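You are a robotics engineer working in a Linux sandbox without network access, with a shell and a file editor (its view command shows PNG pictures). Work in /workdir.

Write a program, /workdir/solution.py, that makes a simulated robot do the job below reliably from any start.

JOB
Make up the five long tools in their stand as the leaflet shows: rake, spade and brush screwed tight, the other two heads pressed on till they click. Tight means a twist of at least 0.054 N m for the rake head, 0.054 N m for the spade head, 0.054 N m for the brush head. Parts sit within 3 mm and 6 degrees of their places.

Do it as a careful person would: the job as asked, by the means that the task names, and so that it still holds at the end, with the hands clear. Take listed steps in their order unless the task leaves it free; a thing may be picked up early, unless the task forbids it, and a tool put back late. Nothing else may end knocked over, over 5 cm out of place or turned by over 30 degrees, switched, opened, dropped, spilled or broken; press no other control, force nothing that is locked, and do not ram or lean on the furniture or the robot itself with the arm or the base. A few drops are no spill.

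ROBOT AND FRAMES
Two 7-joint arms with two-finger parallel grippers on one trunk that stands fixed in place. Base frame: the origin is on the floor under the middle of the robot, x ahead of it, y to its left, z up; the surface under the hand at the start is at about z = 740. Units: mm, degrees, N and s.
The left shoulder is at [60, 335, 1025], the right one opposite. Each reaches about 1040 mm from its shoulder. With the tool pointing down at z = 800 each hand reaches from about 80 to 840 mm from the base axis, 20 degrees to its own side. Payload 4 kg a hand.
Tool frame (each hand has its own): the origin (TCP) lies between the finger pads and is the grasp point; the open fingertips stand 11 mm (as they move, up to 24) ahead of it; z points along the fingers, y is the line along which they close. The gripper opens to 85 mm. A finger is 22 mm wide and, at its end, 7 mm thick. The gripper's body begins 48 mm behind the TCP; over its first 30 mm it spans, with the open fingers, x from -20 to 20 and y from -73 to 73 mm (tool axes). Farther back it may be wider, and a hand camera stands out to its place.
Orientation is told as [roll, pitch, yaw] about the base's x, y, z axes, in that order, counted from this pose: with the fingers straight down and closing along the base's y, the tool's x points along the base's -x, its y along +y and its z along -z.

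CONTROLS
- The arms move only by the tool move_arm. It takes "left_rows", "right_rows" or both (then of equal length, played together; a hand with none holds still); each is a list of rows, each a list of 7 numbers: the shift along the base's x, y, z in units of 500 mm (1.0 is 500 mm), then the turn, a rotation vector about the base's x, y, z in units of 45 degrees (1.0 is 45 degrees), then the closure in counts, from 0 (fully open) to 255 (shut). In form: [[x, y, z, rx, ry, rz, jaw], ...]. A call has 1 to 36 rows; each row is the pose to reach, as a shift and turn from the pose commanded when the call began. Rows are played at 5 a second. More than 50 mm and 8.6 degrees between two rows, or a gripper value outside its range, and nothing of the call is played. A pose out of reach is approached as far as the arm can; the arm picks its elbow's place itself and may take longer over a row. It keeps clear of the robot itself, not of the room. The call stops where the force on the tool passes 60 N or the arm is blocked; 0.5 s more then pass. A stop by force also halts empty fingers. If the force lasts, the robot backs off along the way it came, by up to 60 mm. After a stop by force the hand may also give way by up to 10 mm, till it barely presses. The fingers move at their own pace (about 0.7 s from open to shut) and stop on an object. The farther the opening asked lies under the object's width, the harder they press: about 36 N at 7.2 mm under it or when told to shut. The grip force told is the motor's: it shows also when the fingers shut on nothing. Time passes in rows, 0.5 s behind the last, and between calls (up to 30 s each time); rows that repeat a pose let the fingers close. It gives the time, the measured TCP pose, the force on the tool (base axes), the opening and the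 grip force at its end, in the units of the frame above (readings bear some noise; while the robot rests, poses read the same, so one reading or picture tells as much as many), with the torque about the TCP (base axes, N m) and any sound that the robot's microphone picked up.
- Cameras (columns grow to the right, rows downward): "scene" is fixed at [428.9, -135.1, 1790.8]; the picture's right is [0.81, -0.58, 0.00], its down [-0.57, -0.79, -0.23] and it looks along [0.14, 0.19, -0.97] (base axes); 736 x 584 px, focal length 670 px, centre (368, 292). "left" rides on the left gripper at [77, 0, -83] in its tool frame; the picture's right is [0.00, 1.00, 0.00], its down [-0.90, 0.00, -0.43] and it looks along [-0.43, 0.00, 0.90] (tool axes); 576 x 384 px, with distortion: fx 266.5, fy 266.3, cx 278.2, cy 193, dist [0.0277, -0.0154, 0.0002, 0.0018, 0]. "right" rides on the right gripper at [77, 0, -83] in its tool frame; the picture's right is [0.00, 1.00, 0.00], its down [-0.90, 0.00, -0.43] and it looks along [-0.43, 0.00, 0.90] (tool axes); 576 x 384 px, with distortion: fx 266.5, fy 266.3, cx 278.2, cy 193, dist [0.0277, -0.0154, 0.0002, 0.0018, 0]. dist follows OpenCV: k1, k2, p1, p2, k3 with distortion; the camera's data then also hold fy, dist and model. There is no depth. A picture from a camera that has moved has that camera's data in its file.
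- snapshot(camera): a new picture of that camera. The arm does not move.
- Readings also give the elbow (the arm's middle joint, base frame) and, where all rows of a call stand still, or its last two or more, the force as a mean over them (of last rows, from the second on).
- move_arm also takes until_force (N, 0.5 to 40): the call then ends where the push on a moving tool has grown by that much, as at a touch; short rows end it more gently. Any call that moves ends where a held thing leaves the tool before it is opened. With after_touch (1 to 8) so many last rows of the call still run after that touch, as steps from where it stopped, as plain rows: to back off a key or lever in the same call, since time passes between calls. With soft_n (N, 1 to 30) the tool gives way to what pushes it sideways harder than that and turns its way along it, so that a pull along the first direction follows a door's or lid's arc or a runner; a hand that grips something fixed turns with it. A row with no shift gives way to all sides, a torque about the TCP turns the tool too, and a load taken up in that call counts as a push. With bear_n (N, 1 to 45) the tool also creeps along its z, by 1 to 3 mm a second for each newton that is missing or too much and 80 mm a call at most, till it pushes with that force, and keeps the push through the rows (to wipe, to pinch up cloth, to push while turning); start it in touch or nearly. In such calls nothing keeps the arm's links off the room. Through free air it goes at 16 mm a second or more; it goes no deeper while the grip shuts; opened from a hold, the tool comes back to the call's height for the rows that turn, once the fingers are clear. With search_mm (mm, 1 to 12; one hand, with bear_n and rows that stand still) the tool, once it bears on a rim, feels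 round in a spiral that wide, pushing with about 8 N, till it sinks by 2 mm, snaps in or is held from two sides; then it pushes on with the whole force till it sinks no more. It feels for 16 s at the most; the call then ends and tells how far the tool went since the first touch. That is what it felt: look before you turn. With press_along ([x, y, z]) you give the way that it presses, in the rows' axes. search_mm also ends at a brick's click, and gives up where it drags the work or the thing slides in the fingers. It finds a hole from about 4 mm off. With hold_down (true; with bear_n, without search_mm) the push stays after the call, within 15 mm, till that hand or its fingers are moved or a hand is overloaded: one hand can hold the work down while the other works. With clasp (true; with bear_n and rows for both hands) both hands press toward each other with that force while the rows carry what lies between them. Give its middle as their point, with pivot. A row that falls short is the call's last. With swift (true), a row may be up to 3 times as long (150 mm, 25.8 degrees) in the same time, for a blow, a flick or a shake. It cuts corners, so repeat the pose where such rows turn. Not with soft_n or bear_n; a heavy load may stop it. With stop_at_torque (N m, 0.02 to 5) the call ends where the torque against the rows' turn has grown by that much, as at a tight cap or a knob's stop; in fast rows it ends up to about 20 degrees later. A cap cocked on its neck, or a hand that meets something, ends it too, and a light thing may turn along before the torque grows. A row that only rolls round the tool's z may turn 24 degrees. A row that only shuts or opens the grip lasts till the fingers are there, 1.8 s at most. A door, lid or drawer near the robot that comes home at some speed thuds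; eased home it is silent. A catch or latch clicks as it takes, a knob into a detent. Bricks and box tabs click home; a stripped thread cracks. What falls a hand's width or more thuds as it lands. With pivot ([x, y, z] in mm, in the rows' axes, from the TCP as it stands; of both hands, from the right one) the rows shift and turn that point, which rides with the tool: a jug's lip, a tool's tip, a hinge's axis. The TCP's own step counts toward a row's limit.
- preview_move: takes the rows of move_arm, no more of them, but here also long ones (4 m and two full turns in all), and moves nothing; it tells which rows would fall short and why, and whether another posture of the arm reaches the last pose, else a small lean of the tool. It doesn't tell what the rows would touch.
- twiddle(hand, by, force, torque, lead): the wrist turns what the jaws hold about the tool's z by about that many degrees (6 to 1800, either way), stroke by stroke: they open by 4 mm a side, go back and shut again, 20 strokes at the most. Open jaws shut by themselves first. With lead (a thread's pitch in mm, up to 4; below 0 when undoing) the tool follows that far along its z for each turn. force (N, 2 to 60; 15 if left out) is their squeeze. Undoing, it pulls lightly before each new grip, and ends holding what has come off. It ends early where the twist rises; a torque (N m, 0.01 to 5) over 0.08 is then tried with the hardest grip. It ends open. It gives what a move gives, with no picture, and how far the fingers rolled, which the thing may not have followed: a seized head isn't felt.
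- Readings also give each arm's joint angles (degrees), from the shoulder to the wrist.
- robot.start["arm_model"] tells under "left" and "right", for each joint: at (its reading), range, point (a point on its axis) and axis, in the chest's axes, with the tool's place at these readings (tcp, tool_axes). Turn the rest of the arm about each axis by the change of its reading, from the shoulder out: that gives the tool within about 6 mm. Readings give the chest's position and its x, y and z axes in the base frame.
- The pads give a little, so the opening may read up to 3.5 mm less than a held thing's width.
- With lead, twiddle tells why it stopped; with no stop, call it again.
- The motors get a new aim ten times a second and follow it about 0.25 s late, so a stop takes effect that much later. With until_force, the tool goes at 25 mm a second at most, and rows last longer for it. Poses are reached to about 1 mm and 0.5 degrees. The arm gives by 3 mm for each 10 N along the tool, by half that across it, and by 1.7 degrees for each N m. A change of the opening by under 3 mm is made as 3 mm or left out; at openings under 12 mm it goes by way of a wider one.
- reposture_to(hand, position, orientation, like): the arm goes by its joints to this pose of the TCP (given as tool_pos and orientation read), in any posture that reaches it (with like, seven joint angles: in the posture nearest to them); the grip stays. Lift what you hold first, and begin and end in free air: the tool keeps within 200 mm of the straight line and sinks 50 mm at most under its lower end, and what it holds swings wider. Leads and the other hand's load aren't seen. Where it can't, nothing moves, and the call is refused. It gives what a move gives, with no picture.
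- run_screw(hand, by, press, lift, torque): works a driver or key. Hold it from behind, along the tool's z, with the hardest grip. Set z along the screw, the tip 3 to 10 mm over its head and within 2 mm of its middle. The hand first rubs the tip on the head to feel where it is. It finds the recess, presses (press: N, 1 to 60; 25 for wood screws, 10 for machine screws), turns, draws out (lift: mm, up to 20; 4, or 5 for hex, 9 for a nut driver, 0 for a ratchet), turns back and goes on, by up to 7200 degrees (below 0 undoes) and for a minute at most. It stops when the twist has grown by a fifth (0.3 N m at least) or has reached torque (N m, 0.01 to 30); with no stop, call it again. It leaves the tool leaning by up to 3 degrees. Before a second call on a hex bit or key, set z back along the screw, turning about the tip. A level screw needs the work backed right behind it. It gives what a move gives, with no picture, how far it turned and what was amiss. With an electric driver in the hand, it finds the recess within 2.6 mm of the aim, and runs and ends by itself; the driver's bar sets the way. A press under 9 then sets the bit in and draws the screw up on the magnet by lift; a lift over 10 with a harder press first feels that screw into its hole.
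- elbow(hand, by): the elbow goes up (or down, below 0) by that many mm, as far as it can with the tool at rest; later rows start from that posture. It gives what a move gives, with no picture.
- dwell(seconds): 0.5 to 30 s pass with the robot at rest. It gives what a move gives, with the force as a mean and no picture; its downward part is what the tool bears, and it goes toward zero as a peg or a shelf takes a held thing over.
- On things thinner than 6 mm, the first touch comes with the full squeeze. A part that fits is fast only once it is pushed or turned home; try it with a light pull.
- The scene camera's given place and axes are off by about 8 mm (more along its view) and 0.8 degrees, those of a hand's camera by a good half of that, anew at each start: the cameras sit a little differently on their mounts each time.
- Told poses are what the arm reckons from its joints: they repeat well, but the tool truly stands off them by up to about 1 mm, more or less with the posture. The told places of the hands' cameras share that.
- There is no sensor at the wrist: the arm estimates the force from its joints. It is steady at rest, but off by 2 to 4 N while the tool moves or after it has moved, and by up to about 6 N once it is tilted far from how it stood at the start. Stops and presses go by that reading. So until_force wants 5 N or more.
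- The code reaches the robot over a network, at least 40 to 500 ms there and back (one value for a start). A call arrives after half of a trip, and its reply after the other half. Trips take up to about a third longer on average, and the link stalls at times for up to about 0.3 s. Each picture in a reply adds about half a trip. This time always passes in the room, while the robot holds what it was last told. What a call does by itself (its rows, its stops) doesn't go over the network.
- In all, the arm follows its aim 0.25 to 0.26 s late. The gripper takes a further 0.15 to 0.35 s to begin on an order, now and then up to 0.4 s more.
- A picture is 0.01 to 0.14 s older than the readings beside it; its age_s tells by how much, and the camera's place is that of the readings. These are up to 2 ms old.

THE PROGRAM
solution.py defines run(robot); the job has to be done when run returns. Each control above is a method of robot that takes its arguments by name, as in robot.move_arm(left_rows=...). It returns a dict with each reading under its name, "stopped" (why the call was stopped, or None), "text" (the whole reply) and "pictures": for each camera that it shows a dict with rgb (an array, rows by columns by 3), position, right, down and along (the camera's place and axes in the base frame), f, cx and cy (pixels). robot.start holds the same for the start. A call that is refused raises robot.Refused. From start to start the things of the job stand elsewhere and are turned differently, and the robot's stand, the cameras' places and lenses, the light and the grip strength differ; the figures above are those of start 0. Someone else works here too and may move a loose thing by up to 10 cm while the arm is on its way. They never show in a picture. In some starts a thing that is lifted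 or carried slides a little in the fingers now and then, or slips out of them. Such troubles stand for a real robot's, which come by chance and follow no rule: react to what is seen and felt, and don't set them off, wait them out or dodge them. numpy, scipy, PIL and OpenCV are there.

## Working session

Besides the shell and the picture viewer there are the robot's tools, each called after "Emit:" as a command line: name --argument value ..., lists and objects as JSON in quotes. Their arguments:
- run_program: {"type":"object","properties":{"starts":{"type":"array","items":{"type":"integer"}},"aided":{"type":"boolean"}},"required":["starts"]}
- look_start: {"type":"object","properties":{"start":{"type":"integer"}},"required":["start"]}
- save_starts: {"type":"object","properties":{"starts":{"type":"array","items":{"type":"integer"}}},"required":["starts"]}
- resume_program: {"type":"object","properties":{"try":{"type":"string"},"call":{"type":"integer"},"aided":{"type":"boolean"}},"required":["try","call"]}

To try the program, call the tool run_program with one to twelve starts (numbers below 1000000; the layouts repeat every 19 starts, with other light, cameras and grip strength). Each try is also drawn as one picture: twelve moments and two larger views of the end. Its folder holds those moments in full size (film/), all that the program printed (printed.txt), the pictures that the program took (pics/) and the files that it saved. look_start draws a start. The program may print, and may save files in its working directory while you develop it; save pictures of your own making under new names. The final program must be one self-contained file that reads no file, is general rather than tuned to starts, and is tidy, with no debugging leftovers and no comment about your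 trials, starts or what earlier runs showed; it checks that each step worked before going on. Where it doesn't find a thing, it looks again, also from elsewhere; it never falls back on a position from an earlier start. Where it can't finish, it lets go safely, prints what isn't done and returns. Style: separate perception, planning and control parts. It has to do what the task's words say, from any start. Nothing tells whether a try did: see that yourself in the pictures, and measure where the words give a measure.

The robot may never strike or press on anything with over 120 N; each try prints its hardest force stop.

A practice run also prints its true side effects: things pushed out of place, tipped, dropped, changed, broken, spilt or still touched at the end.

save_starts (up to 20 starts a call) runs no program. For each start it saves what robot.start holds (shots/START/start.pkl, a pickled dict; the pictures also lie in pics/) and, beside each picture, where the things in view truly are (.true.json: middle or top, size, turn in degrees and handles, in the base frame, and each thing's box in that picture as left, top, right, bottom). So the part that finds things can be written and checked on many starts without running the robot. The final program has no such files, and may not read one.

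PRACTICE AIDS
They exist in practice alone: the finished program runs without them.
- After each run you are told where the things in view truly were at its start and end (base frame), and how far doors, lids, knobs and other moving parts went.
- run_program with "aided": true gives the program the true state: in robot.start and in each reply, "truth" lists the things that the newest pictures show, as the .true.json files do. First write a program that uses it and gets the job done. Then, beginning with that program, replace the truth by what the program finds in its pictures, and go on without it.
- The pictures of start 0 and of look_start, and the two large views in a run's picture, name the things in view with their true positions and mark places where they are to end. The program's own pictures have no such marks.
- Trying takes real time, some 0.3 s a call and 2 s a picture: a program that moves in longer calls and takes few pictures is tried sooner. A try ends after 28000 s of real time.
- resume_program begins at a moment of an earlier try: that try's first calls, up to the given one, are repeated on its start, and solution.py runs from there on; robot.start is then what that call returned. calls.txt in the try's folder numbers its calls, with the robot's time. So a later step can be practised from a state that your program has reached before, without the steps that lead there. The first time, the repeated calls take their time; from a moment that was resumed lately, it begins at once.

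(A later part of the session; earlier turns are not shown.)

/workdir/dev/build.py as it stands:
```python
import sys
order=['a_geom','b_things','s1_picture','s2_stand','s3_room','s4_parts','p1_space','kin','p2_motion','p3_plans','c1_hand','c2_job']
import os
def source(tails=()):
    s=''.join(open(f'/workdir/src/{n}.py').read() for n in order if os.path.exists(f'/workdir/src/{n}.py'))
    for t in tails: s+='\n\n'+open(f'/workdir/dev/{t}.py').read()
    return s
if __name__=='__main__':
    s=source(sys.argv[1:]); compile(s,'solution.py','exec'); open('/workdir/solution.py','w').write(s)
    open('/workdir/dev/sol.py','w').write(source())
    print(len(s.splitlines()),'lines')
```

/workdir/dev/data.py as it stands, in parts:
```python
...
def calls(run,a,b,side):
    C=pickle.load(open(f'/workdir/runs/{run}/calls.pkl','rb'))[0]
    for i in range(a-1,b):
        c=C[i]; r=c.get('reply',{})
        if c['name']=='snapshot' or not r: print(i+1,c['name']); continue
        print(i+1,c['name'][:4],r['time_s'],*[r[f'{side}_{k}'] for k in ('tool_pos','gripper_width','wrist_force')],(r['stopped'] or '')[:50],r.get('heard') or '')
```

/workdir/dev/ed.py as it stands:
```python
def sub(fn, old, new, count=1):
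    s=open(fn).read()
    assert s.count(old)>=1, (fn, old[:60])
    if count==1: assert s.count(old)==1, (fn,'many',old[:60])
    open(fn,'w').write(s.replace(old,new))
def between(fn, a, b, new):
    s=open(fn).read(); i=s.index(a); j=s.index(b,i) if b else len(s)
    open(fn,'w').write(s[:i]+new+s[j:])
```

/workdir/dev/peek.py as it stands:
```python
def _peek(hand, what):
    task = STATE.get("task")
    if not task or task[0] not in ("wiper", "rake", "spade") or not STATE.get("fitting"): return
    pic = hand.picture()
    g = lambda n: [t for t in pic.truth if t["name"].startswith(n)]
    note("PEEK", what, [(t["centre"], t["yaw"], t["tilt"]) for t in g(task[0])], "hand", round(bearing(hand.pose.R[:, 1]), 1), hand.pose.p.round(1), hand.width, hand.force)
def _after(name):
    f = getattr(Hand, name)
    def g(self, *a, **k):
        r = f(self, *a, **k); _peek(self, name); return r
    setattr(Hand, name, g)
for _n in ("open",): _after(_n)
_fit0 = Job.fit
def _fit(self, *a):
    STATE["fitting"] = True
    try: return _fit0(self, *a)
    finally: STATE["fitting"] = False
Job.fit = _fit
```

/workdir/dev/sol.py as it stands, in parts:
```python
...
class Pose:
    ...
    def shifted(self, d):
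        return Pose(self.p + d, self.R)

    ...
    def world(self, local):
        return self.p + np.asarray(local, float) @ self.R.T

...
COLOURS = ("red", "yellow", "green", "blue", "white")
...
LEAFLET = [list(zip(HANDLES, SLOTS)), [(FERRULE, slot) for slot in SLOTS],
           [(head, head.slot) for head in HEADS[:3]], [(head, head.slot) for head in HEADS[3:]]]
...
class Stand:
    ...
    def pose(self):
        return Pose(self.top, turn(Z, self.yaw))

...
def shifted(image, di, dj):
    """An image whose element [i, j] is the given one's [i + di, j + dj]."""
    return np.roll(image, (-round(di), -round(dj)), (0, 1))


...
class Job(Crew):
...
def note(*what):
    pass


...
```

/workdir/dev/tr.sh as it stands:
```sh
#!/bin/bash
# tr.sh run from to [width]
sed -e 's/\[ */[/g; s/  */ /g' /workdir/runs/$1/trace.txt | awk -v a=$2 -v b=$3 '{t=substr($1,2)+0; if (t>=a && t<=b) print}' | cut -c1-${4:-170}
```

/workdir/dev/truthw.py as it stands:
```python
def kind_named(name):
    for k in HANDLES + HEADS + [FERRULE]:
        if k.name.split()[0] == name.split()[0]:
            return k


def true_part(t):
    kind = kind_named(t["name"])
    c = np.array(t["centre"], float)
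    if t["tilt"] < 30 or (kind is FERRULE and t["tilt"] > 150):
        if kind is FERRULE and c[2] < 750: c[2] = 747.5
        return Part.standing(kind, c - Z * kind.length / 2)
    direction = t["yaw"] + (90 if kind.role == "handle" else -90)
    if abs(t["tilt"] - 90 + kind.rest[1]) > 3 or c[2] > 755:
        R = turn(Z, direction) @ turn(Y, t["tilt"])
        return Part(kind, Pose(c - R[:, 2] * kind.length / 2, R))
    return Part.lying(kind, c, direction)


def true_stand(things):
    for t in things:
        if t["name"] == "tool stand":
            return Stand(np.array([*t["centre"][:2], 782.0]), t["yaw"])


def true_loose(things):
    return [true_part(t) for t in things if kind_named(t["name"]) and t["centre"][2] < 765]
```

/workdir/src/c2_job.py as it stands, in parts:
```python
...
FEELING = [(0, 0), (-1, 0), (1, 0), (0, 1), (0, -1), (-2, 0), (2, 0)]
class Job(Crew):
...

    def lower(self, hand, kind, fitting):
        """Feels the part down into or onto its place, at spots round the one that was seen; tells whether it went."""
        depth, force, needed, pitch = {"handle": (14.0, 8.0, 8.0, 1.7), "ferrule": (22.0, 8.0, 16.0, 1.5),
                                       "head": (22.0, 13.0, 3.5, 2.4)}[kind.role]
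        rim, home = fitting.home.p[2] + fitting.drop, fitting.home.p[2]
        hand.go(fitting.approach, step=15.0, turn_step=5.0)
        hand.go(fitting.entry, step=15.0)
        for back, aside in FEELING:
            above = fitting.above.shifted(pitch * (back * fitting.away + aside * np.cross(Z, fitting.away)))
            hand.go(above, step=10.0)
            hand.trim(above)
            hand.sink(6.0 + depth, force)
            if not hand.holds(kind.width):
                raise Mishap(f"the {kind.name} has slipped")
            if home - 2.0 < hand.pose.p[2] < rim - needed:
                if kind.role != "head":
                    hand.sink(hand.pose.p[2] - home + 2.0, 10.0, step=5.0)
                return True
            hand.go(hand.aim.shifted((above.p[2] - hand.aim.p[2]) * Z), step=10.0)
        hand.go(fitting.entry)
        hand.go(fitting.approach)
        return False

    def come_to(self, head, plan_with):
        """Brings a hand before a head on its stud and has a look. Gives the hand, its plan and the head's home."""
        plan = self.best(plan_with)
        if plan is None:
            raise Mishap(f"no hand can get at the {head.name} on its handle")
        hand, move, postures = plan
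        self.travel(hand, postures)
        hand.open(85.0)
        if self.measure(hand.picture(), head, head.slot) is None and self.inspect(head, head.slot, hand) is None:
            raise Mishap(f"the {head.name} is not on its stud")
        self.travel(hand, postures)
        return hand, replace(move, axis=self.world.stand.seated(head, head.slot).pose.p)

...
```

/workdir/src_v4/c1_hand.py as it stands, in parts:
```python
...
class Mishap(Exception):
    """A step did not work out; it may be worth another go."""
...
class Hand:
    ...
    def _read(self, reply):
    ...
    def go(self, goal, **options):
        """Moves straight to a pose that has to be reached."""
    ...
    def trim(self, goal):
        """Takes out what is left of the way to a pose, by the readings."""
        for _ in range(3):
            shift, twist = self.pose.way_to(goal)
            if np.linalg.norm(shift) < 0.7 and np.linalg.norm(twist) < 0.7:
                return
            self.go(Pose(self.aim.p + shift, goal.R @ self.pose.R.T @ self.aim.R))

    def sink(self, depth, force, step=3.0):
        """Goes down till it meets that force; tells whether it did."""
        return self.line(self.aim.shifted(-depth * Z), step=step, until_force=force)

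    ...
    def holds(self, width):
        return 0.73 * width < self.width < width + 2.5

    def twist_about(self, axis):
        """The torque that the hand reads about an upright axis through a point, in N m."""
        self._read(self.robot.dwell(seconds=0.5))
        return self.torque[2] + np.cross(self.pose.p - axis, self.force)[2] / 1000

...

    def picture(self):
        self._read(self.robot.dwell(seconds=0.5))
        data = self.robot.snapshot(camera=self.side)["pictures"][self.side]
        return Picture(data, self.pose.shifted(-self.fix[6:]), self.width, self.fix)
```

View /workdir/dev/a.png

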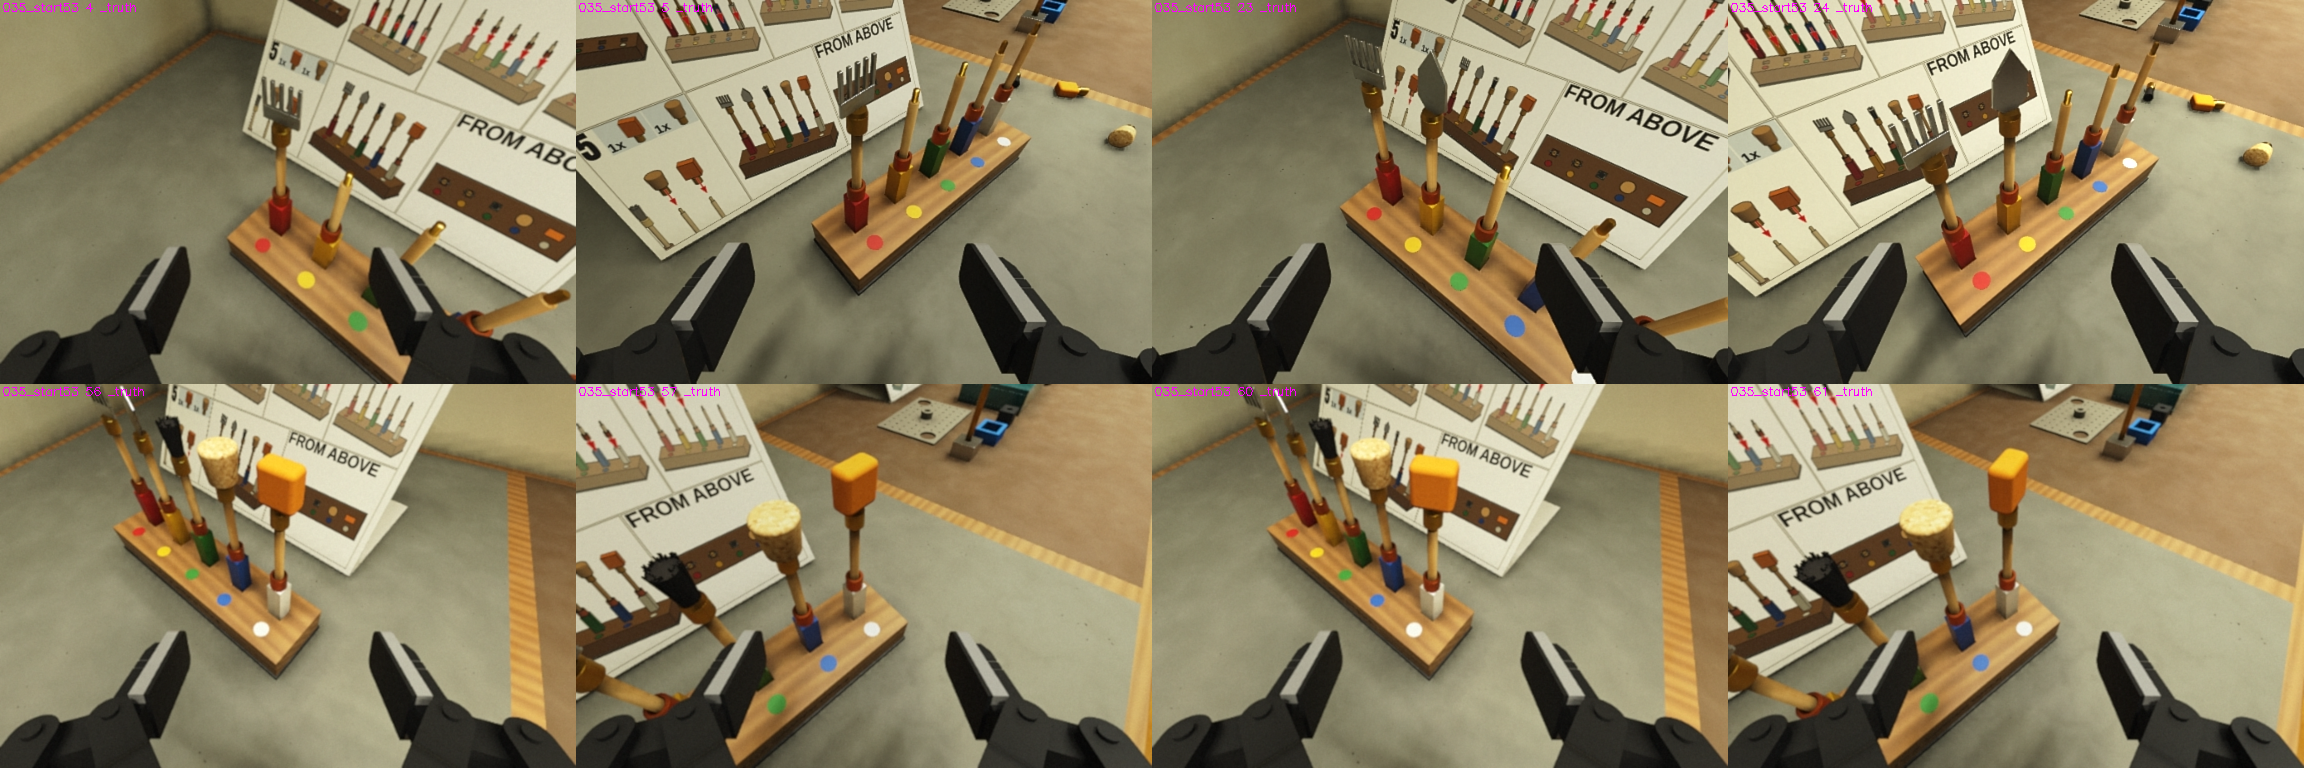

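```bash
cd /workdir/src; PYTHONPATH=../dev python - <<'E'
from ed import *
between('c2_job.py','    def lower(self, hand, kind, fitting):','    def come_to(','''    def lower(self, hand, kind, fitting):
        """Feels the part down into or onto its place, at spots round the one that was seen; tells whether it went.
        It is in when it has gone well below the rim, whose height is taken cautiously until it has been felt."""
        depth, force, needed, pitch = {"handle": (14.0, 8.0, 7.0, 1.7), "ferrule": (22.0, 8.0, 15.0, 1.5),
                                       "head": (24.0, 13.0, 4.0, 2.4)}[kind.role]
        home, spots, felt = fitting.home.p[2], list(FEELING), {}
        rim = home + fitting.drop - 1.4
        hand.go(fitting.approach, step=15.0, turn_step=5.0)
        hand.go(fitting.entry, step=15.0)
        while spots:
            back, aside = spot = spots.pop(0)
            above = fitting.above.shifted(pitch * (back * fitting.away + aside * np.cross(Z, fitting.away)))
            hand.go(above, step=10.0)
            hand.trim(above)
            hand.sink(6.0 + depth, force)
            if not hand.holds(kind.width):
                raise Mishap(f"the {kind.name} has slipped")
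            felt[spot] = hand.pose.p[2]
            rim = np.clip(felt[spot], rim, home + fitting.drop + 1.5)
            deep = [spot for spot, height in felt.items() if home - 2.0 < height < rim - needed]
            if spot in deep:
                if kind.role != "head":
                    hand.sink(hand.pose.p[2] - home + 2.0, 10.0, step=5.0)
                hand.rest(1.0)
                return True
            spots = deep[:1] + spots
            hand.go(hand.aim.shifted((above.p[2] - hand.aim.p[2]) * Z), step=10.0)
        hand.go(fitting.entry)
        hand.go(fitting.approach)
        return False

''')
sub('c1_hand.py','''    def twist_about(self, axis):
        """The torque that the hand reads about an upright axis through a point, in N m."""
        self._read(self.robot.dwell(seconds=0.5))''','''    def rest(self, seconds=0.5):
        self._read(self.robot.dwell(seconds=seconds))

    def twist_about(self, axis):
        """The torque that the hand reads about an upright axis through a point, in N m."""
        self.rest()''')
sub('c1_hand.py','''    def picture(self):
        self._read(self.robot.dwell(seconds=0.5))''','''    def picture(self):
        self.rest()''')
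E
cd ../dev; python build.py logtail exp2 res
```

```text
2414 lines
```

Emit:
resume_program --try "030_start53" --call 370 --aided true

```text
start 53: the program ran to its end; ended at 1324 s after 457 calls; force stops 0; side effects: none; picture: runs/037_start53/film.png
truly, at the start (base frame, mm): tool stand middle [721.0, 13.0, 761.0], turned -103.0 degrees; red tool handle middle [546.0, -40.0, 748.0], turned -96.0 degrees; ferrule middle [610.0, 239.0, 747.0], turned -44.0 degrees; yellow tool handle middle [540.0, 101.0, 748.0], turned -102.0 degrees; ferrule middle [644.0, 273.0, 747.0], turned 1.0 degrees; green tool handle middle [602.0, -170.0, 748.0], turned -95.0 degrees; ferrule middle [488.0, 193.0, 747.0], turned 171.0 degrees; blue tool handle middle [528.0, 34.0, 748.0], turned -88.0 degrees; ferrule middle [663.0, 225.0, 747.0], turned -54.0 degrees; white tool handle middle [545.0, 0.0, 748.0], turned -90.0 degrees; ferrule middle [735.0, 259.0, 747.0], turned 143.0 degrees; rake head middle [790.0, -322.0, 745.0], turned 4.0 degrees; spade head middle [472.0, -171.0, 745.0], turned 148.0 degrees; brush head middle [715.0, -313.0, 747.0], turned -163.0 degrees; tamper head middle [544.0, -251.0, 751.0], turned -105.0 degrees; wiper head middle [627.0, -332.0, 748.0], turned 114.0 degrees
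truly, at the end (base frame, mm): tool stand middle [721.0, 13.0, 761.0], turned -103.0 degrees; red tool handle middle [754.0, 118.0, 830.0], turned -102.0 degrees; ferrule middle [728.0, 12.0, 837.0], turned -73.0 degrees; yellow tool handle middle [741.0, 65.0, 830.0], turned -103.0 degrees; ferrule middle [716.0, -42.0, 837.0], turned -43.0 degrees; green tool handle middle [728.0, 11.0, 830.0], turned -103.0 degrees; ferrule middle [703.0, -95.0, 837.0], turned 159.0 degrees; blue tool handle middle [715.0, -42.0, 830.0], turned -103.0 degrees; ferrule middle [754.0, 118.0, 837.0], turned -67.0 degrees; white tool handle middle [703.0, -96.0, 830.0], turned -103.0 degrees; ferrule middle [741.0, 65.0, 837.0], turned 100.0 degrees; rake head middle [649.0, 89.0, 745.0], turned -42.0 degrees; spade head middle [472.0, -171.0, 745.0], turned 148.0 degrees; brush head middle [715.0, -313.0, 747.0], turned -163.0 degrees; tamper head middle [542.0, -251.0, 752.0], turned -159.0 degrees; wiper head middle [627.0, -332.0, 748.0], turned 114.0 degrees
666 Setback: the rake is not on its stud.
755 Setback: the rake is not on its stud.
852 Setback: the left hand did not get where it should.
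953 Setback: the left hand did not get where it should.
1045 Setback: the rake is not on its stud.
1136 Setback: the rake is not on its stud.
1224 Setback: the rake is not on its stud.
1313 Setback: the rake is not on its stud.
1313 Giving up.
1324 Not done: the rake at the red dot, the spade at the yellow dot, the wiper at the white dot.
1324 end, cpu 28, 104 pictures
```

```bash
cd /workdir/dev; ./tr.sh 037_start53 0 9999 200 | grep -E "YAW|PRINT|heard|sink" | grep -v "40.0 "
```

```text
[610s c23 p3] sink -> free of 30.0 at 13.0 N: tcp [736.99140249 124.74380859 899.47592772] f [-0.1 0.5 13.5] w 13.7 base z 899.1
[619s c29 p3] heard thud
[620s c31 p4] YAW placed 0.0 rake [([649.0, 89.0, 745.0], 101)] yaw 61 handle [(-103.0, 830.0)]
[666s c55 p9] PRINT Setback: the rake is not on its stud.
[710s c84 p17] YAW placed 0.0 rake [([649.0, 89.0, 745.0], 101)] yaw 61 handle [(-103.0, 830.0)]
[755s c108 p22] PRINT Setback: the rake is not on its stud.
[798s c137 p30] YAW placed 0.0 rake [([649.0, 89.0, 745.0], 101)] yaw 61 handle [(-103.0, 830.0)]
[842s c161 p34] YAW gripped 905.9 [2.1 -1.6 -0.2] rake [([649.0, 89.0, 745.0], 101)] yaw 61 handle [(-103.0, 830.0)]
[844s c164 p35] YAW lifted 909.4 [2.6 0.4 -2.4] rake [([649.0, 89.0, 745.0], 101)] yaw 61 handle [(-103.0, 834.0)]
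[846s c167 p36] YAW turned 909.8 [3.4 1.9 0.8] rake [([649.0, 89.0, 745.0], 101)] yaw 61 handle [(-100.0, 834.0)]
[848s c168 p36] sink -> free of 14.0 at 13.0 N: tcp [738.90859751 122.75619141 904.98905554] f [0.5 2.5 11.6] w 8.2
[849s c170 p37] YAW pushed 905.0 [0.7 2.4 11.7] rake [([649.0, 89.0, 745.0], 101)] yaw 61 handle [(-101.0, 830.0)]
[852s c172 p37] PRINT Setback: the left hand did not get where it should.
[899s c205 p45] YAW placed 0.0 rake [([649.0, 89.0, 745.0], 101)] yaw 61 handle [(-101.0, 830.0)]
[943s c229 p49] YAW gripped 905.9 [2.1 1.2 -2.4] rake [([649.0, 89.0, 745.0], 101)] yaw 61 handle [(-102.0, 830.0)]
[945s c232 p50] YAW lifted 909.4 [2. 1.4 -2.7] rake [([649.0, 89.0, 745.0], 101)] yaw 61 handle [(-102.0, 833.0)]
[948s c235 p51] YAW turned 909.6 [3.2 2.3 -2.3] rake [([649.0, 89.0, 745.0], 101)] yaw 61 handle [(-100.0, 834.0)]
[949s c236 p51] sink -> free of 14.0 at 13.0 N: tcp [739.60859751 122.85619141 905.38905554] f [2.4 2.5 10.4] w 8.2
[950s c238 p52] YAW pushed 905.4 [2.6 2.3 10.3] rake [([649.0, 89.0, 745.0], 101)] yaw 61 handle [(-101.0, 830.0)]
[953s c240 p52] PRINT Setback: the left hand did not get where it should.
[1000s c272 p60] YAW placed 0.0 rake [([649.0, 89.0, 745.0], 101)] yaw 61 handle [(-102.0, 830.0)]
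[1045s c296 p65] PRINT Setback: the rake is not on its stud.
[1089s c324 p73] YAW placed 0.0 rake [([649.0, 89.0, 745.0], 101)] yaw 61 handle [(-102.0, 830.0)]
[1136s c348 p78] PRINT Setback: the rake is not on its stud.
[1178s c376 p86] YAW placed 0.0 rake [([649.0, 89.0, 745.0], 101)] yaw 61 handle [(-102.0, 830.0)]
[1224s c400 p91] PRINT Setback: the rake is not on its stud.
[1268s c429 p99] YAW placed 0.0 rake [([649.0, 89.0, 745.0], 101)] yaw 61 handle [(-102.0, 830.0)]
[1313s c453 p104] PRINT Setback: the rake is not on its stud.
[1313s c453 p104] PRINT Giving up.
[1324s c457 p104] PRINT Not done: the rake at the red dot, the spade at the yellow dot, the wiper at the white dot.
[1324s c457 p104] PRINT end, cpu 28, 104 pictures
```

```bash
cd /workdir/dev; sed -i 's/for _n in ("open",)/for _n in ("sink", "open", "go")/' peek.py; cat > only.py <<'E'
LEAFLET[2:] = [LEAFLET[2][:1]]
Job.screw = lambda self, head: True
Job.persist = lambda self, action, recover, tries: action()
E
python build.py logtail peek only res; python -c "
from data import *
calls('037_start53',18,30,'right');calls('035_start53',18,28,'right')" | cut -c1-150; ./tr.sh 037_start53 0 612 200;  ./tr.sh 035_start53 0 612 200
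```

```text
2396 lines
18 dwel 601.2 [637.1, 146.7, 847.6] 14.0 [1.0, 1.8, -1.1]  
19 snapshot
20 move 604.2 [682.2, 135.5, 926.4] 13.7 [-0.3, 2.3, -1.0]  
21 move 605.6 [735.8, 122.7, 925.8] 13.7 [-2.3, 1.3, 0.7]  
22 move 607.1 [735.7, 122.7, 916.5] 13.7 [-1.3, 1.9, 1.2]  
23 move 609.7 [736.2, 125.0, 898.7] 13.7 [-0.1, 0.5, 13.5]  
24 dwel 611.3 [736.3, 124.6, 898.1] 13.7 [-1.3, 1.1, 13.1]  
25 move 612.9 [736.4, 124.8, 897.2] 23.8 [-1.3, 1.2, -0.5]  
26 move 614.5 [676.8, 136.4, 871.6] 23.8 [0.0, 3.6, -0.3]  
27 move 615.4 [678.0, 139.0, 882.8] 23.8 [-0.2, 2.9, 0.4]  
28 repo 617.8 [652.1, 143.4, 918.6] 23.8 [-0.9, -0.1, -0.8]  
29 move 619.3 [652.2, 143.4, 918.5] 85.0 [-0.7, -0.2, -0.7]  thud
30 dwel 620.4 [652.2, 143.4, 918.5] 85.0 [-0.7, -0.1, -0.6]  
18 dwel 601.0 [636.8, 146.7, 847.4] 13.7 [1.1, 2.4, -0.9]  
19 snapshot
20 move 604.1 [682.7, 135.2, 926.8] 13.7 [-0.7, 2.8, 0.0]  
21 move 605.6 [736.2, 123.0, 926.4] 13.7 [-1.6, 1.2, 0.2]  
22 move 606.6 [736.6, 122.9, 916.8] 13.7 [-0.8, 2.3, 1.1]  
23 move 607.4 [734.7, 123.1, 916.1] 13.7 [-0.6, 2.4, 0.4]  
24 move 608.1 [736.2, 122.7, 917.1] 13.7 [-1.3, 1.8, -0.7]  
25 move 611.0 [737.6, 123.2, 901.0] 14.0 [-1.7, 0.9, 2.1] stopped in row 10 (right hand): the force on the t 
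26 move 612.2 [736.5, 122.7, 900.2] 23.8 [-0.6, 1.7, -0.9]  
27 move 613.9 [677.7, 136.5, 885.6] 23.8 [-0.6, 1.4, 0.6]  
28 repo 616.3 [653.0, 142.2, 918.7] 23.8 [-0.9, 2.2, 0.0]  
[0s c0 p0] make_up rake 0 cpu 0
[0s c0 p0] pick rake [647. -240. 745.] right [0.0, 0.0, 6.0, 0.0, 1.0, 0.0, 0.0] 
[583s c6 p1] refit_loose q 0.70 moved [1.4 2.1 0. ] err [-0.6 0.1 0.1] tilt 101
[590s c11 p1] fit rake 0 
[591s c13 p2] refit_held q 0.67 moved [0.3 -0.3 0.2] 0.0deg w 14.0 err [-1.4 -0.1 -0.5] tilt 100
[601s c19 p3] refit_held q 0.66 moved [-1. -0.1 -0.6] 0.0deg w 14.0 err [-0.2 0.7 -1.7] tilt 38
[601s c19 p3] refit_stand err [-1.1 1. ] z 782.3 yaw -0.2
[610s c23 p3] sink -> free of 30.0 at 13.0 N: tcp [736.99140249 124.74380859 899.47592772] f [-0.1 0.5 13.5] w 13.7 base z 899.1
[0s c0 p0] make_up rake 0 cpu 0
[0s c0 p0] pick rake [647. -240. 745.] right [0.0, 0.0, 6.0, 0.0, 1.0, 0.0, 0.0] 
[583s c6 p1] refit_loose q 0.70 moved [1.5 1.9 0. ] err [-0.5 -0.1 0.1] tilt 101
[590s c11 p1] fit rake 0 
[591s c13 p2] refit_held q 0.67 moved [-0.1 -0.4 -0.1] 0.0deg w 13.7 err [-1.2 -0.1 -0.3] tilt 100
[601s c19 p3] refit_held q 0.66 moved [-1.1 0.2 -0.6] 0.0deg w 13.7 err [-0.1 -0.3 -2.2] tilt 38
[601s c19 p3] refit_stand err [-1.1 0.9] z 782.3 yaw -0.2
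[611s c25 p3] sink -> touch of 28.0 at 13.0 N: tcp [738.39140249 122.94380859 901.77592772] f [-1.7 0.9 2.1] w 14.0 base z 900.7
```

Emit:
resume_program --try "030_start53" --call 370 --aided true

```text
start 53: the program ran to its end; ended at 643 s after 57 calls; force stops 0; side effects: none; picture: runs/038_start53/film.png
truly, at the start (base frame, mm): tool stand middle [721.0, 13.0, 761.0], turned -103.0 degrees; red tool handle middle [546.0, -40.0, 748.0], turned -96.0 degrees; ferrule middle [610.0, 239.0, 747.0], turned -44.0 degrees; yellow tool handle middle [540.0, 101.0, 748.0], turned -102.0 degrees; ferrule middle [644.0, 273.0, 747.0], turned 1.0 degrees; green tool handle middle [602.0, -170.0, 748.0], turned -95.0 degrees; ferrule middle [488.0, 193.0, 747.0], turned 171.0 degrees; blue tool handle middle [528.0, 34.0, 748.0], turned -88.0 degrees; ferrule middle [663.0, 225.0, 747.0], turned -54.0 degrees; white tool handle middle [545.0, 0.0, 748.0], turned -90.0 degrees; ferrule middle [735.0, 259.0, 747.0], turned 143.0 degrees; rake head middle [790.0, -322.0, 745.0], turned 4.0 degrees; spade head middle [472.0, -171.0, 745.0], turned 148.0 degrees; brush head middle [715.0, -313.0, 747.0], turned -163.0 degrees; tamper head middle [544.0, -251.0, 751.0], turned -105.0 degrees; wiper head middle [627.0, -332.0, 748.0], turned 114.0 degrees
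truly, at the end (base frame, mm): tool stand middle [721.0, 13.0, 761.0], turned -103.0 degrees; red tool handle middle [754.0, 118.0, 830.0], turned -104.0 degrees; ferrule middle [728.0, 12.0, 837.0], turned -73.0 degrees; yellow tool handle middle [741.0, 65.0, 830.0], turned -103.0 degrees; ferrule middle [716.0, -42.0, 837.0], turned -43.0 degrees; green tool handle middle [728.0, 11.0, 830.0], turned -103.0 degrees; ferrule middle [703.0, -95.0, 837.0], turned 159.0 degrees; blue tool handle middle [715.0, -42.0, 830.0], turned -103.0 degrees; ferrule middle [754.0, 118.0, 837.0], turned -68.0 degrees; white tool handle middle [703.0, -96.0, 830.0], turned -103.0 degrees; ferrule middle [741.0, 65.0, 837.0], turned 100.0 degrees; spade head middle [472.0, -171.0, 745.0], turned 148.0 degrees; brush head middle [715.0, -313.0, 747.0], turned -163.0 degrees; tamper head middle [542.0, -251.0, 752.0], turned -159.0 degrees; wiper head middle [627.0, -332.0, 748.0], turned 114.0 degrees
643 All five tools are made up.
643 end, cpu 1, 14 pictures
```

```bash
cd /workdir/dev; ./tr.sh 038_start53 0 9999 200 | grep -E "PEEK|PRINT|heard|sink|held"
```

```text
[591s c13 p2] refit_held q 0.66 moved [0.6 0.1 0.3] 0.0deg w 14.0 err [-1.5 0.2 -0.3] tilt 99
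[601s c19 p3] refit_held q 0.63 moved [-1.3 -0.1 -0.7] 0.0deg w 13.7 err [0. 0.1 -1.7] tilt 38
[605s c22 p4] PEEK go [([697.0, 132.0, 950.0], 72.0, 1)] hand -103.2 [682.5 135.9 927.4] 13.7 [-0.5 3.3 -0.2]
[607s c25 p5] PEEK go [([751.0, 120.0, 950.0], 72.0, 1)] hand -103.3 [736. 123.2 927.2] 13.7 [-1.1 1.5 0.4]
[609s c28 p6] PEEK go [([751.0, 120.0, 940.0], 72.0, 1)] hand -103.2 [736.4 123.2 916.6] 13.7 [-0.3 2.9 -0.2]
[612s c29 p6] sink -> touch of 30.0 at 13.0 N: tcp [736.39140249 123.74380859 908.57592772] f [1.1 2.6 1. ] w 13.7 base z 907.9
[613s c31 p7] PEEK sink [([751.0, 120.0, 932.0], 71.0, 1)] hand -103.3 [736.5 123.6 908.6] 13.7 [1.6 1.4 2. ]
[614s c34 p8] PEEK go [([751.0, 120.0, 939.0], 71.0, 1)] hand -103.3 [736.3 123.1 916.2] 13.7 [-2.3 1.8 -0.3]
[616s c37 p9] PEEK go [([753.0, 119.0, 939.0], 71.0, 1)] hand -103.2 [738.7 122. 916.3] 13.7 [-0.5 3.1 -0.3]
[618s c40 p10] PEEK go [([754.0, 119.0, 940.0], 71.0, 1)] hand -103.3 [739.5 122.4 917.1] 13.7 [-1.9 1. 0.9]
[621s c41 p10] sink -> touch of 30.0 at 13.0 N: tcp [739.29140249 122.54380859 901.77592772] f [0.4 0.9 1.7] w 14.0 base z 901.3
[622s c43 p11] PEEK sink [([754.0, 119.0, 925.0], 70.0, 0)] hand -103.1 [738.9 122.5 901.8] 13.7 [-2.3 1.6 4.5]
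[626s c47 p12] PEEK open [([754.0, 118.0, 925.0], 70.0, 0)] hand -103.1 [738.9 122.4 900.9] 23.8 [-1.1 0.1 -0.6]
[629s c50 p13] PEEK go [([754.0, 118.0, 925.0], 70.0, 0)] hand -103.1 [680.7 135.9 885.8] 23.8 [1.6 2.4 1.8]
[643s c57 p14] PRINT All five tools are made up.
[643s c57 p14] PRINT end, cpu 1, 14 pictures
```

```bash
cd /workdir/dev; cat > exp3.py <<'E'
def _lower(self, hand, kind, fitting):
    hand.go(fitting.approach, step=15.0, turn_step=5.0)
    hand.go(fitting.entry, step=15.0)
    hand.go(fitting.above); hand.trim(fitting.above)
    inw, side = -fitting.away, np.cross(Z, -fitting.away)
    def see():
        pic = hand.picture()
        g = lambda n: ([t for t in pic.truth if t["name"].startswith(n)] or [dict(centre=[0, 0, 0], tilt=-1, yaw=0)])[0]
        return g(kind.name), g(COLOURS[kind.slot])
    def uv(d): return np.round([d @ inw, d @ side], 1)
    hole = self.world.stand.hole(kind.slot) + [1.1, -0.9, 0]
    h, _ = see()
    rel = (np.array(h["centre"]) - hand.pose.p) * [1, 1, 0]
    for u, v in [(-3, 0), (-4, 0), (-4, 1.5), (-5, 0), (-6, 0), (-7, 0), (0, 3), (0, 4.5), (0, 6), (3, 0), (4.5, 0), (6, 0), (-2, 0), (0, 2), (2, 0), (0, 0), (-3, 1), (-3, -1), (-3.5, 0)]:
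        goal = Pose((hole - rel) * [1, 1, 0] + u * inw + v * side + fitting.above.p * Z, fitting.above.R)
        hand.go(goal); hand.trim(goal)
        h0, g0 = see()
        touched = hand.sink(30.0, 13.0)
        z, f = hand.pose.p[2], hand.force[2]
        h1, g1 = see()
        hand.go(hand.aim.shifted((goal.p[2] - hand.aim.p[2]) * Z), step=10.0)
        h2, g2 = see()
        note("LAND", (u, v), "before", uv(np.array(h0["centre"]) - hole), "tilt", h0["tilt"], g0["tilt"], "| tcp z", round(z, 1), "f", f, "head", uv(np.array(h1["centre"]) - hole), h1["centre"][2] - kind.length / 2, "tilt", h1["tilt"], "handle", uv(np.array(g1["centre"]) - hole), g1["tilt"],
             "| lifted", h2["centre"][2] - kind.length / 2, "handle z", g2["centre"][2], "yaw", h2["yaw"])
    raise GivenUp
Job.lower = _lower
E
python build.py logtail exp3 only res
```

```text
2404 lines
```

Emit:
resume_program --try "030_start53" --call 370 --aided true

```text
start 53: the program ran to its end; ended at 819 s after 246 calls; force stops 0; side effects: none; picture: runs/039_start53/film.png
truly, at the start (base frame, mm): tool stand middle [721.0, 13.0, 761.0], turned -103.0 degrees; red tool handle middle [546.0, -40.0, 748.0], turned -96.0 degrees; ferrule middle [610.0, 239.0, 747.0], turned -44.0 degrees; yellow tool handle middle [540.0, 101.0, 748.0], turned -102.0 degrees; ferrule middle [644.0, 273.0, 747.0], turned 1.0 degrees; green tool handle middle [602.0, -170.0, 748.0], turned -95.0 degrees; ferrule middle [488.0, 193.0, 747.0], turned 171.0 degrees; blue tool handle middle [528.0, 34.0, 748.0], turned -88.0 degrees; ferrule middle [663.0, 225.0, 747.0], turned -54.0 degrees; white tool handle middle [545.0, 0.0, 748.0], turned -90.0 degrees; ferrule middle [735.0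, 259.0, 747.0], turned 143.0 degrees; rake head middle [790.0, -322.0, 745.0], turned 4.0 degrees; spade head middle [472.0, -171.0, 745.0], turned 148.0 degrees; brush head middle [715.0, -313.0, 747.0], turned -163.0 degrees; tamper head middle [544.0, -251.0, 751.0], turned -105.0 degrees; wiper head middle [627.0, -332.0, 748.0], turned 114.0 degrees
truly, at the end (base frame, mm): tool stand middle [721.0, 13.0, 761.0], turned -103.0 degrees; red tool handle middle [506.0, -162.0, 749.0], turned 47.0 degrees; ferrule middle [728.0, 12.0, 837.0], turned -73.0 degrees; yellow tool handle middle [741.0, 65.0, 830.0], turned -103.0 degrees; ferrule middle [716.0, -42.0, 837.0], turned -43.0 degrees; green tool handle middle [728.0, 11.0, 830.0], turned -103.0 degrees; ferrule middle [703.0, -95.0, 837.0], turned 159.0 degrees; blue tool handle middle [715.0, -42.0, 830.0], turned -103.0 degrees; ferrule middle [514.0, -164.0, 748.0], turned -95.0 degrees; white tool handle middle [703.0, -96.0, 830.0], turned -103.0 degrees; ferrule middle [741.0, 65.0, 837.0], turned 100.0 degrees; rake head middle [587.0, -8.0, 745.0], turned 159.0 degrees; spade head middle [473.0, -171.0, 745.0], turned 148.0 degrees; brush head middle [715.0, -313.0, 747.0], turned -163.0 degrees; tamper head middle [542.0, -251.0, 752.0], turned -159.0 degrees; wiper head middle [627.0, -332.0, 748.0], turned 114.0 degrees
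795 Giving up.
819 Not done: the rake at the red dot.
819 end, cpu 2, 61 pictures
```

```bash
cd /workdir/dev; ./tr.sh 039_start53 0 9999 220 | grep -E "LAND|PRINT|heard|held" | cut -d' ' -f4-
```

```text
refit_held q 0.68 moved [-0.2 -0.2 -0.1] 0.0deg w 14.0 err [-1.1 0.1 -0.1] tilt 100
refit_held q 0.66 moved [-0.8 -0. -0.5] 0.0deg w 14.0 err [0.6 0.2 -2.1] tilt 38
LAND (-3, 0) before [-3.2 0.1] tilt 1 0 | tcp z 908.4 f 0.9 head [-4.2 -0.1] 910.0 tilt 3 handle [-0. -0.2] 0 | lifted 918.0 handle z 830.0 yaw 78.0
LAND (-4, 0) before [-4.2 -0.1] tilt 3 0 | tcp z 908.2 f 2.5 head [-5.1 -0.4] 909.0 tilt 5 handle [-1. -0.4] 0 | lifted 918.0 handle z 830.0 yaw 78.0
LAND (-4, 1.5) before [-4.6 1.8] tilt 4 0 | tcp z 907.2 f 2.6 head [-6.6 1.3] 909.0 tilt 9 handle [-0. -0.2] 0 | lifted 919.0 handle z 830.0 yaw 79.0
LAND (-5, 0) before [-7.3 0.1] tilt 9 0 | tcp z 900.6 f 2.6 head [-16.5 0. ] 902.0 tilt 41 handle [-0. -0.2] 0 | lifted 918.0 handle z 830.0 yaw 83.0
LAND (-6, 0) before [-17.5 -0.2] tilt 41 0 | tcp z 900.0 f 1.9 head [-18.7 0.6] 901.0 tilt 45 handle [-0. -0.2] 0 | lifted 917.0 handle z 830.0 yaw 83.0
LAND (-7, 0) before [-19.7 0.3] tilt 45 0 | tcp z 888.2 f 4.5 head [-19.7 0.3] 888.0 tilt 45 handle [1.9 0.3] 2 | lifted 917.0 handle z 830.0 yaw 83.0
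LAND (0, 3) before [-11.9 2.2] tilt 45 0 | tcp z 899.7 f 1.9 head [-11.9 2.2] 901.0 tilt 44 handle [1.7 1.2] 1 | lifted 918.0 handle z 830.0 yaw 84.0
LAND (0, 4.5) before [-11.4 4.3] tilt 44 0 | tcp z 909.3 f 2.5 head [-12.6 5.1] 910.0 tilt 44 handle [-0. -0.2] 0 | lifted 917.0 handle z 830.0 yaw 84.0
LAND (0, 6) before [-10.9 6.5] tilt 44 1 | tcp z 909.6 f 1.0 head [-11.8 6.3] 911.0 tilt 44 handle [-0.3 0.8] 1 | lifted 918.0 handle z 830.0 yaw 84.0
LAND (3, 0) before [-8.5 0.9] tilt 44 0 | tcp z 887.7 f 2.0 head [-1. -0.4] 893.0 tilt 23 handle [-3. -0.9] 3 | lifted 922.0 handle z 830.0 yaw 89.0
LAND (4.5, 0) before [-1.2 0.5] tilt 23 0 | tcp z 886.8 f 1.5 head [17.2 0.8] 893.0 tilt 38 handle [-2. -0.7] 2 | lifted 922.0 handle z 830.0 yaw 91.0
LAND (6, 0) before [18.4 0. ] tilt 39 0 | tcp z 887.3 f 2.1 head [19.4 0.2] 893.0 tilt 39 handle [-1. -0.4] 1 | lifted 922.0 handle z 830.0 yaw 90.0
LAND (-2, 0) before [11.1 0.4] tilt 38 1 | tcp z 895.1 f 8.4 head [11.9 1.6] 902.0 tilt 38 handle [-0.3 0.8] 1 | lifted 924.0 handle z 830.0 yaw 91.0
LAND (0, 2) before [12.9 1.8] tilt 38 0 | tcp z 895.3 f 9.7 head [15.8 2.5] 900.0 tilt 47 handle [-0.3 0.8] 1 | lifted 922.0 handle z 830.0 yaw 88.0
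LAND (2, 0) before [17.2 0.8] tilt 47 0 | tcp z 895.0 f 9.0 head [17. 1.7] 900.0 tilt 47 handle [0.7 1. ] 1 | lifted 922.0 handle z 830.0 yaw 88.0
LAND (0, 0) before [15. 1.3] tilt 47 0 | tcp z 895.0 f 9.1 head [15.3 0.3] 900.0 tilt 47 handle [-0. -0.2] 0 | lifted 922.0 handle z 830.0 yaw 88.0
LAND (-3, 1) before [11.9 1.6] tilt 47 0 | tcp z 893.0 f 7.4 head [-36.7 -1.6] 883.0 tilt 105 handle [0.9 0. ] 1 | lifted 907.0 handle z 854.0 yaw 100.0
LAND (-3, -1) before [-37.2 -3.8] tilt 106 1 | tcp z 893.0 f 8.9 head [-37.4 -2.8] 883.0 tilt 106 handle [0.9 0. ] 1 | lifted 907.0 handle z 854.0 yaw 100.0
LAND (-3.5, 0) before [-38.4 -3. ] tilt 105 0 | tcp z 892.8 f 7.5 head [-37.4 -2.8] 883.0 tilt 106 handle [0.9 0. ] 1 | lifted 908.0 handle z 854.0 yaw 100.0
PRINT Giving up.
PRINT Not done: the rake at the red dot.
PRINT end, cpu 2, 61 pictures
```

```bash
cd /workdir; ls; ls src dev | head -120; wc -l src/*.py
```

```text
dev
pics
runs
shots
solution.py
src
src_v1
src_v2
src_v3
src_v4
start0
dev:
a.png
aided.py
arm0.py
b.png
build.py
c.png
cam.py
d0r.npy
d1.py
d2.py
data.py
drops.py
ed.py
exp1.py
exp2.py
exp3.py
g.py
kin.py
lib0.py
lib1.py
logtail.py
m0.png
m0.txt
m1.png
m1.txt
m2.png
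m2.txt
m3.png
m4.png
mkres.py
mkworlds.py
mock.py
mont.py
montage.py
moves.py
o0.png
o1.png
o1.txt
o2.txt
only.py
ortho.py
peek.py
res.py
res1.py
sol.py
surv.py
surv2.py
t1.py
t10.py
t11.py
t12.py
t13.py
t14.py
t15.py
t16.py
t17.py
t18.py
t19.py
t2.py
t20.py
t21.py
t22.py
t23.py
t24.py
t25.py
t26.py
t27.py
t28.py
t29.py
t3.py
t30.py
t31.py
t32.py
t33.py
t34.py
t35.py
t36.py
t37.py
t38.py
t39.py
t4.py
t40.py
t41.py
t42.py
t43.py
t5.py
t50.py
t51.py
t52.py
t6.py
t7.py
t8.py
t9.py
tab.py
tr.sh
truthw.py
v1.py
worlds.pkl

src:
a_geom.py
b_things.py
c1_hand.py
c2_job.py
kin.py
p1_space.py
p2_motion.py
p3_plans.py
s1_picture.py
s2_stand.py
s4_parts.py
    82 src/a_geom.py
   150 src/b_things.py
   136 src/c1_hand.py
   496 src/c2_job.py
    74 src/kin.py
   127 src/p1_space.py
    96 src/p2_motion.py
   384 src/p3_plans.py
   252 src/s1_picture.py
   156 src/s2_stand.py
   244 src/s4_parts.py
  2197 total
```

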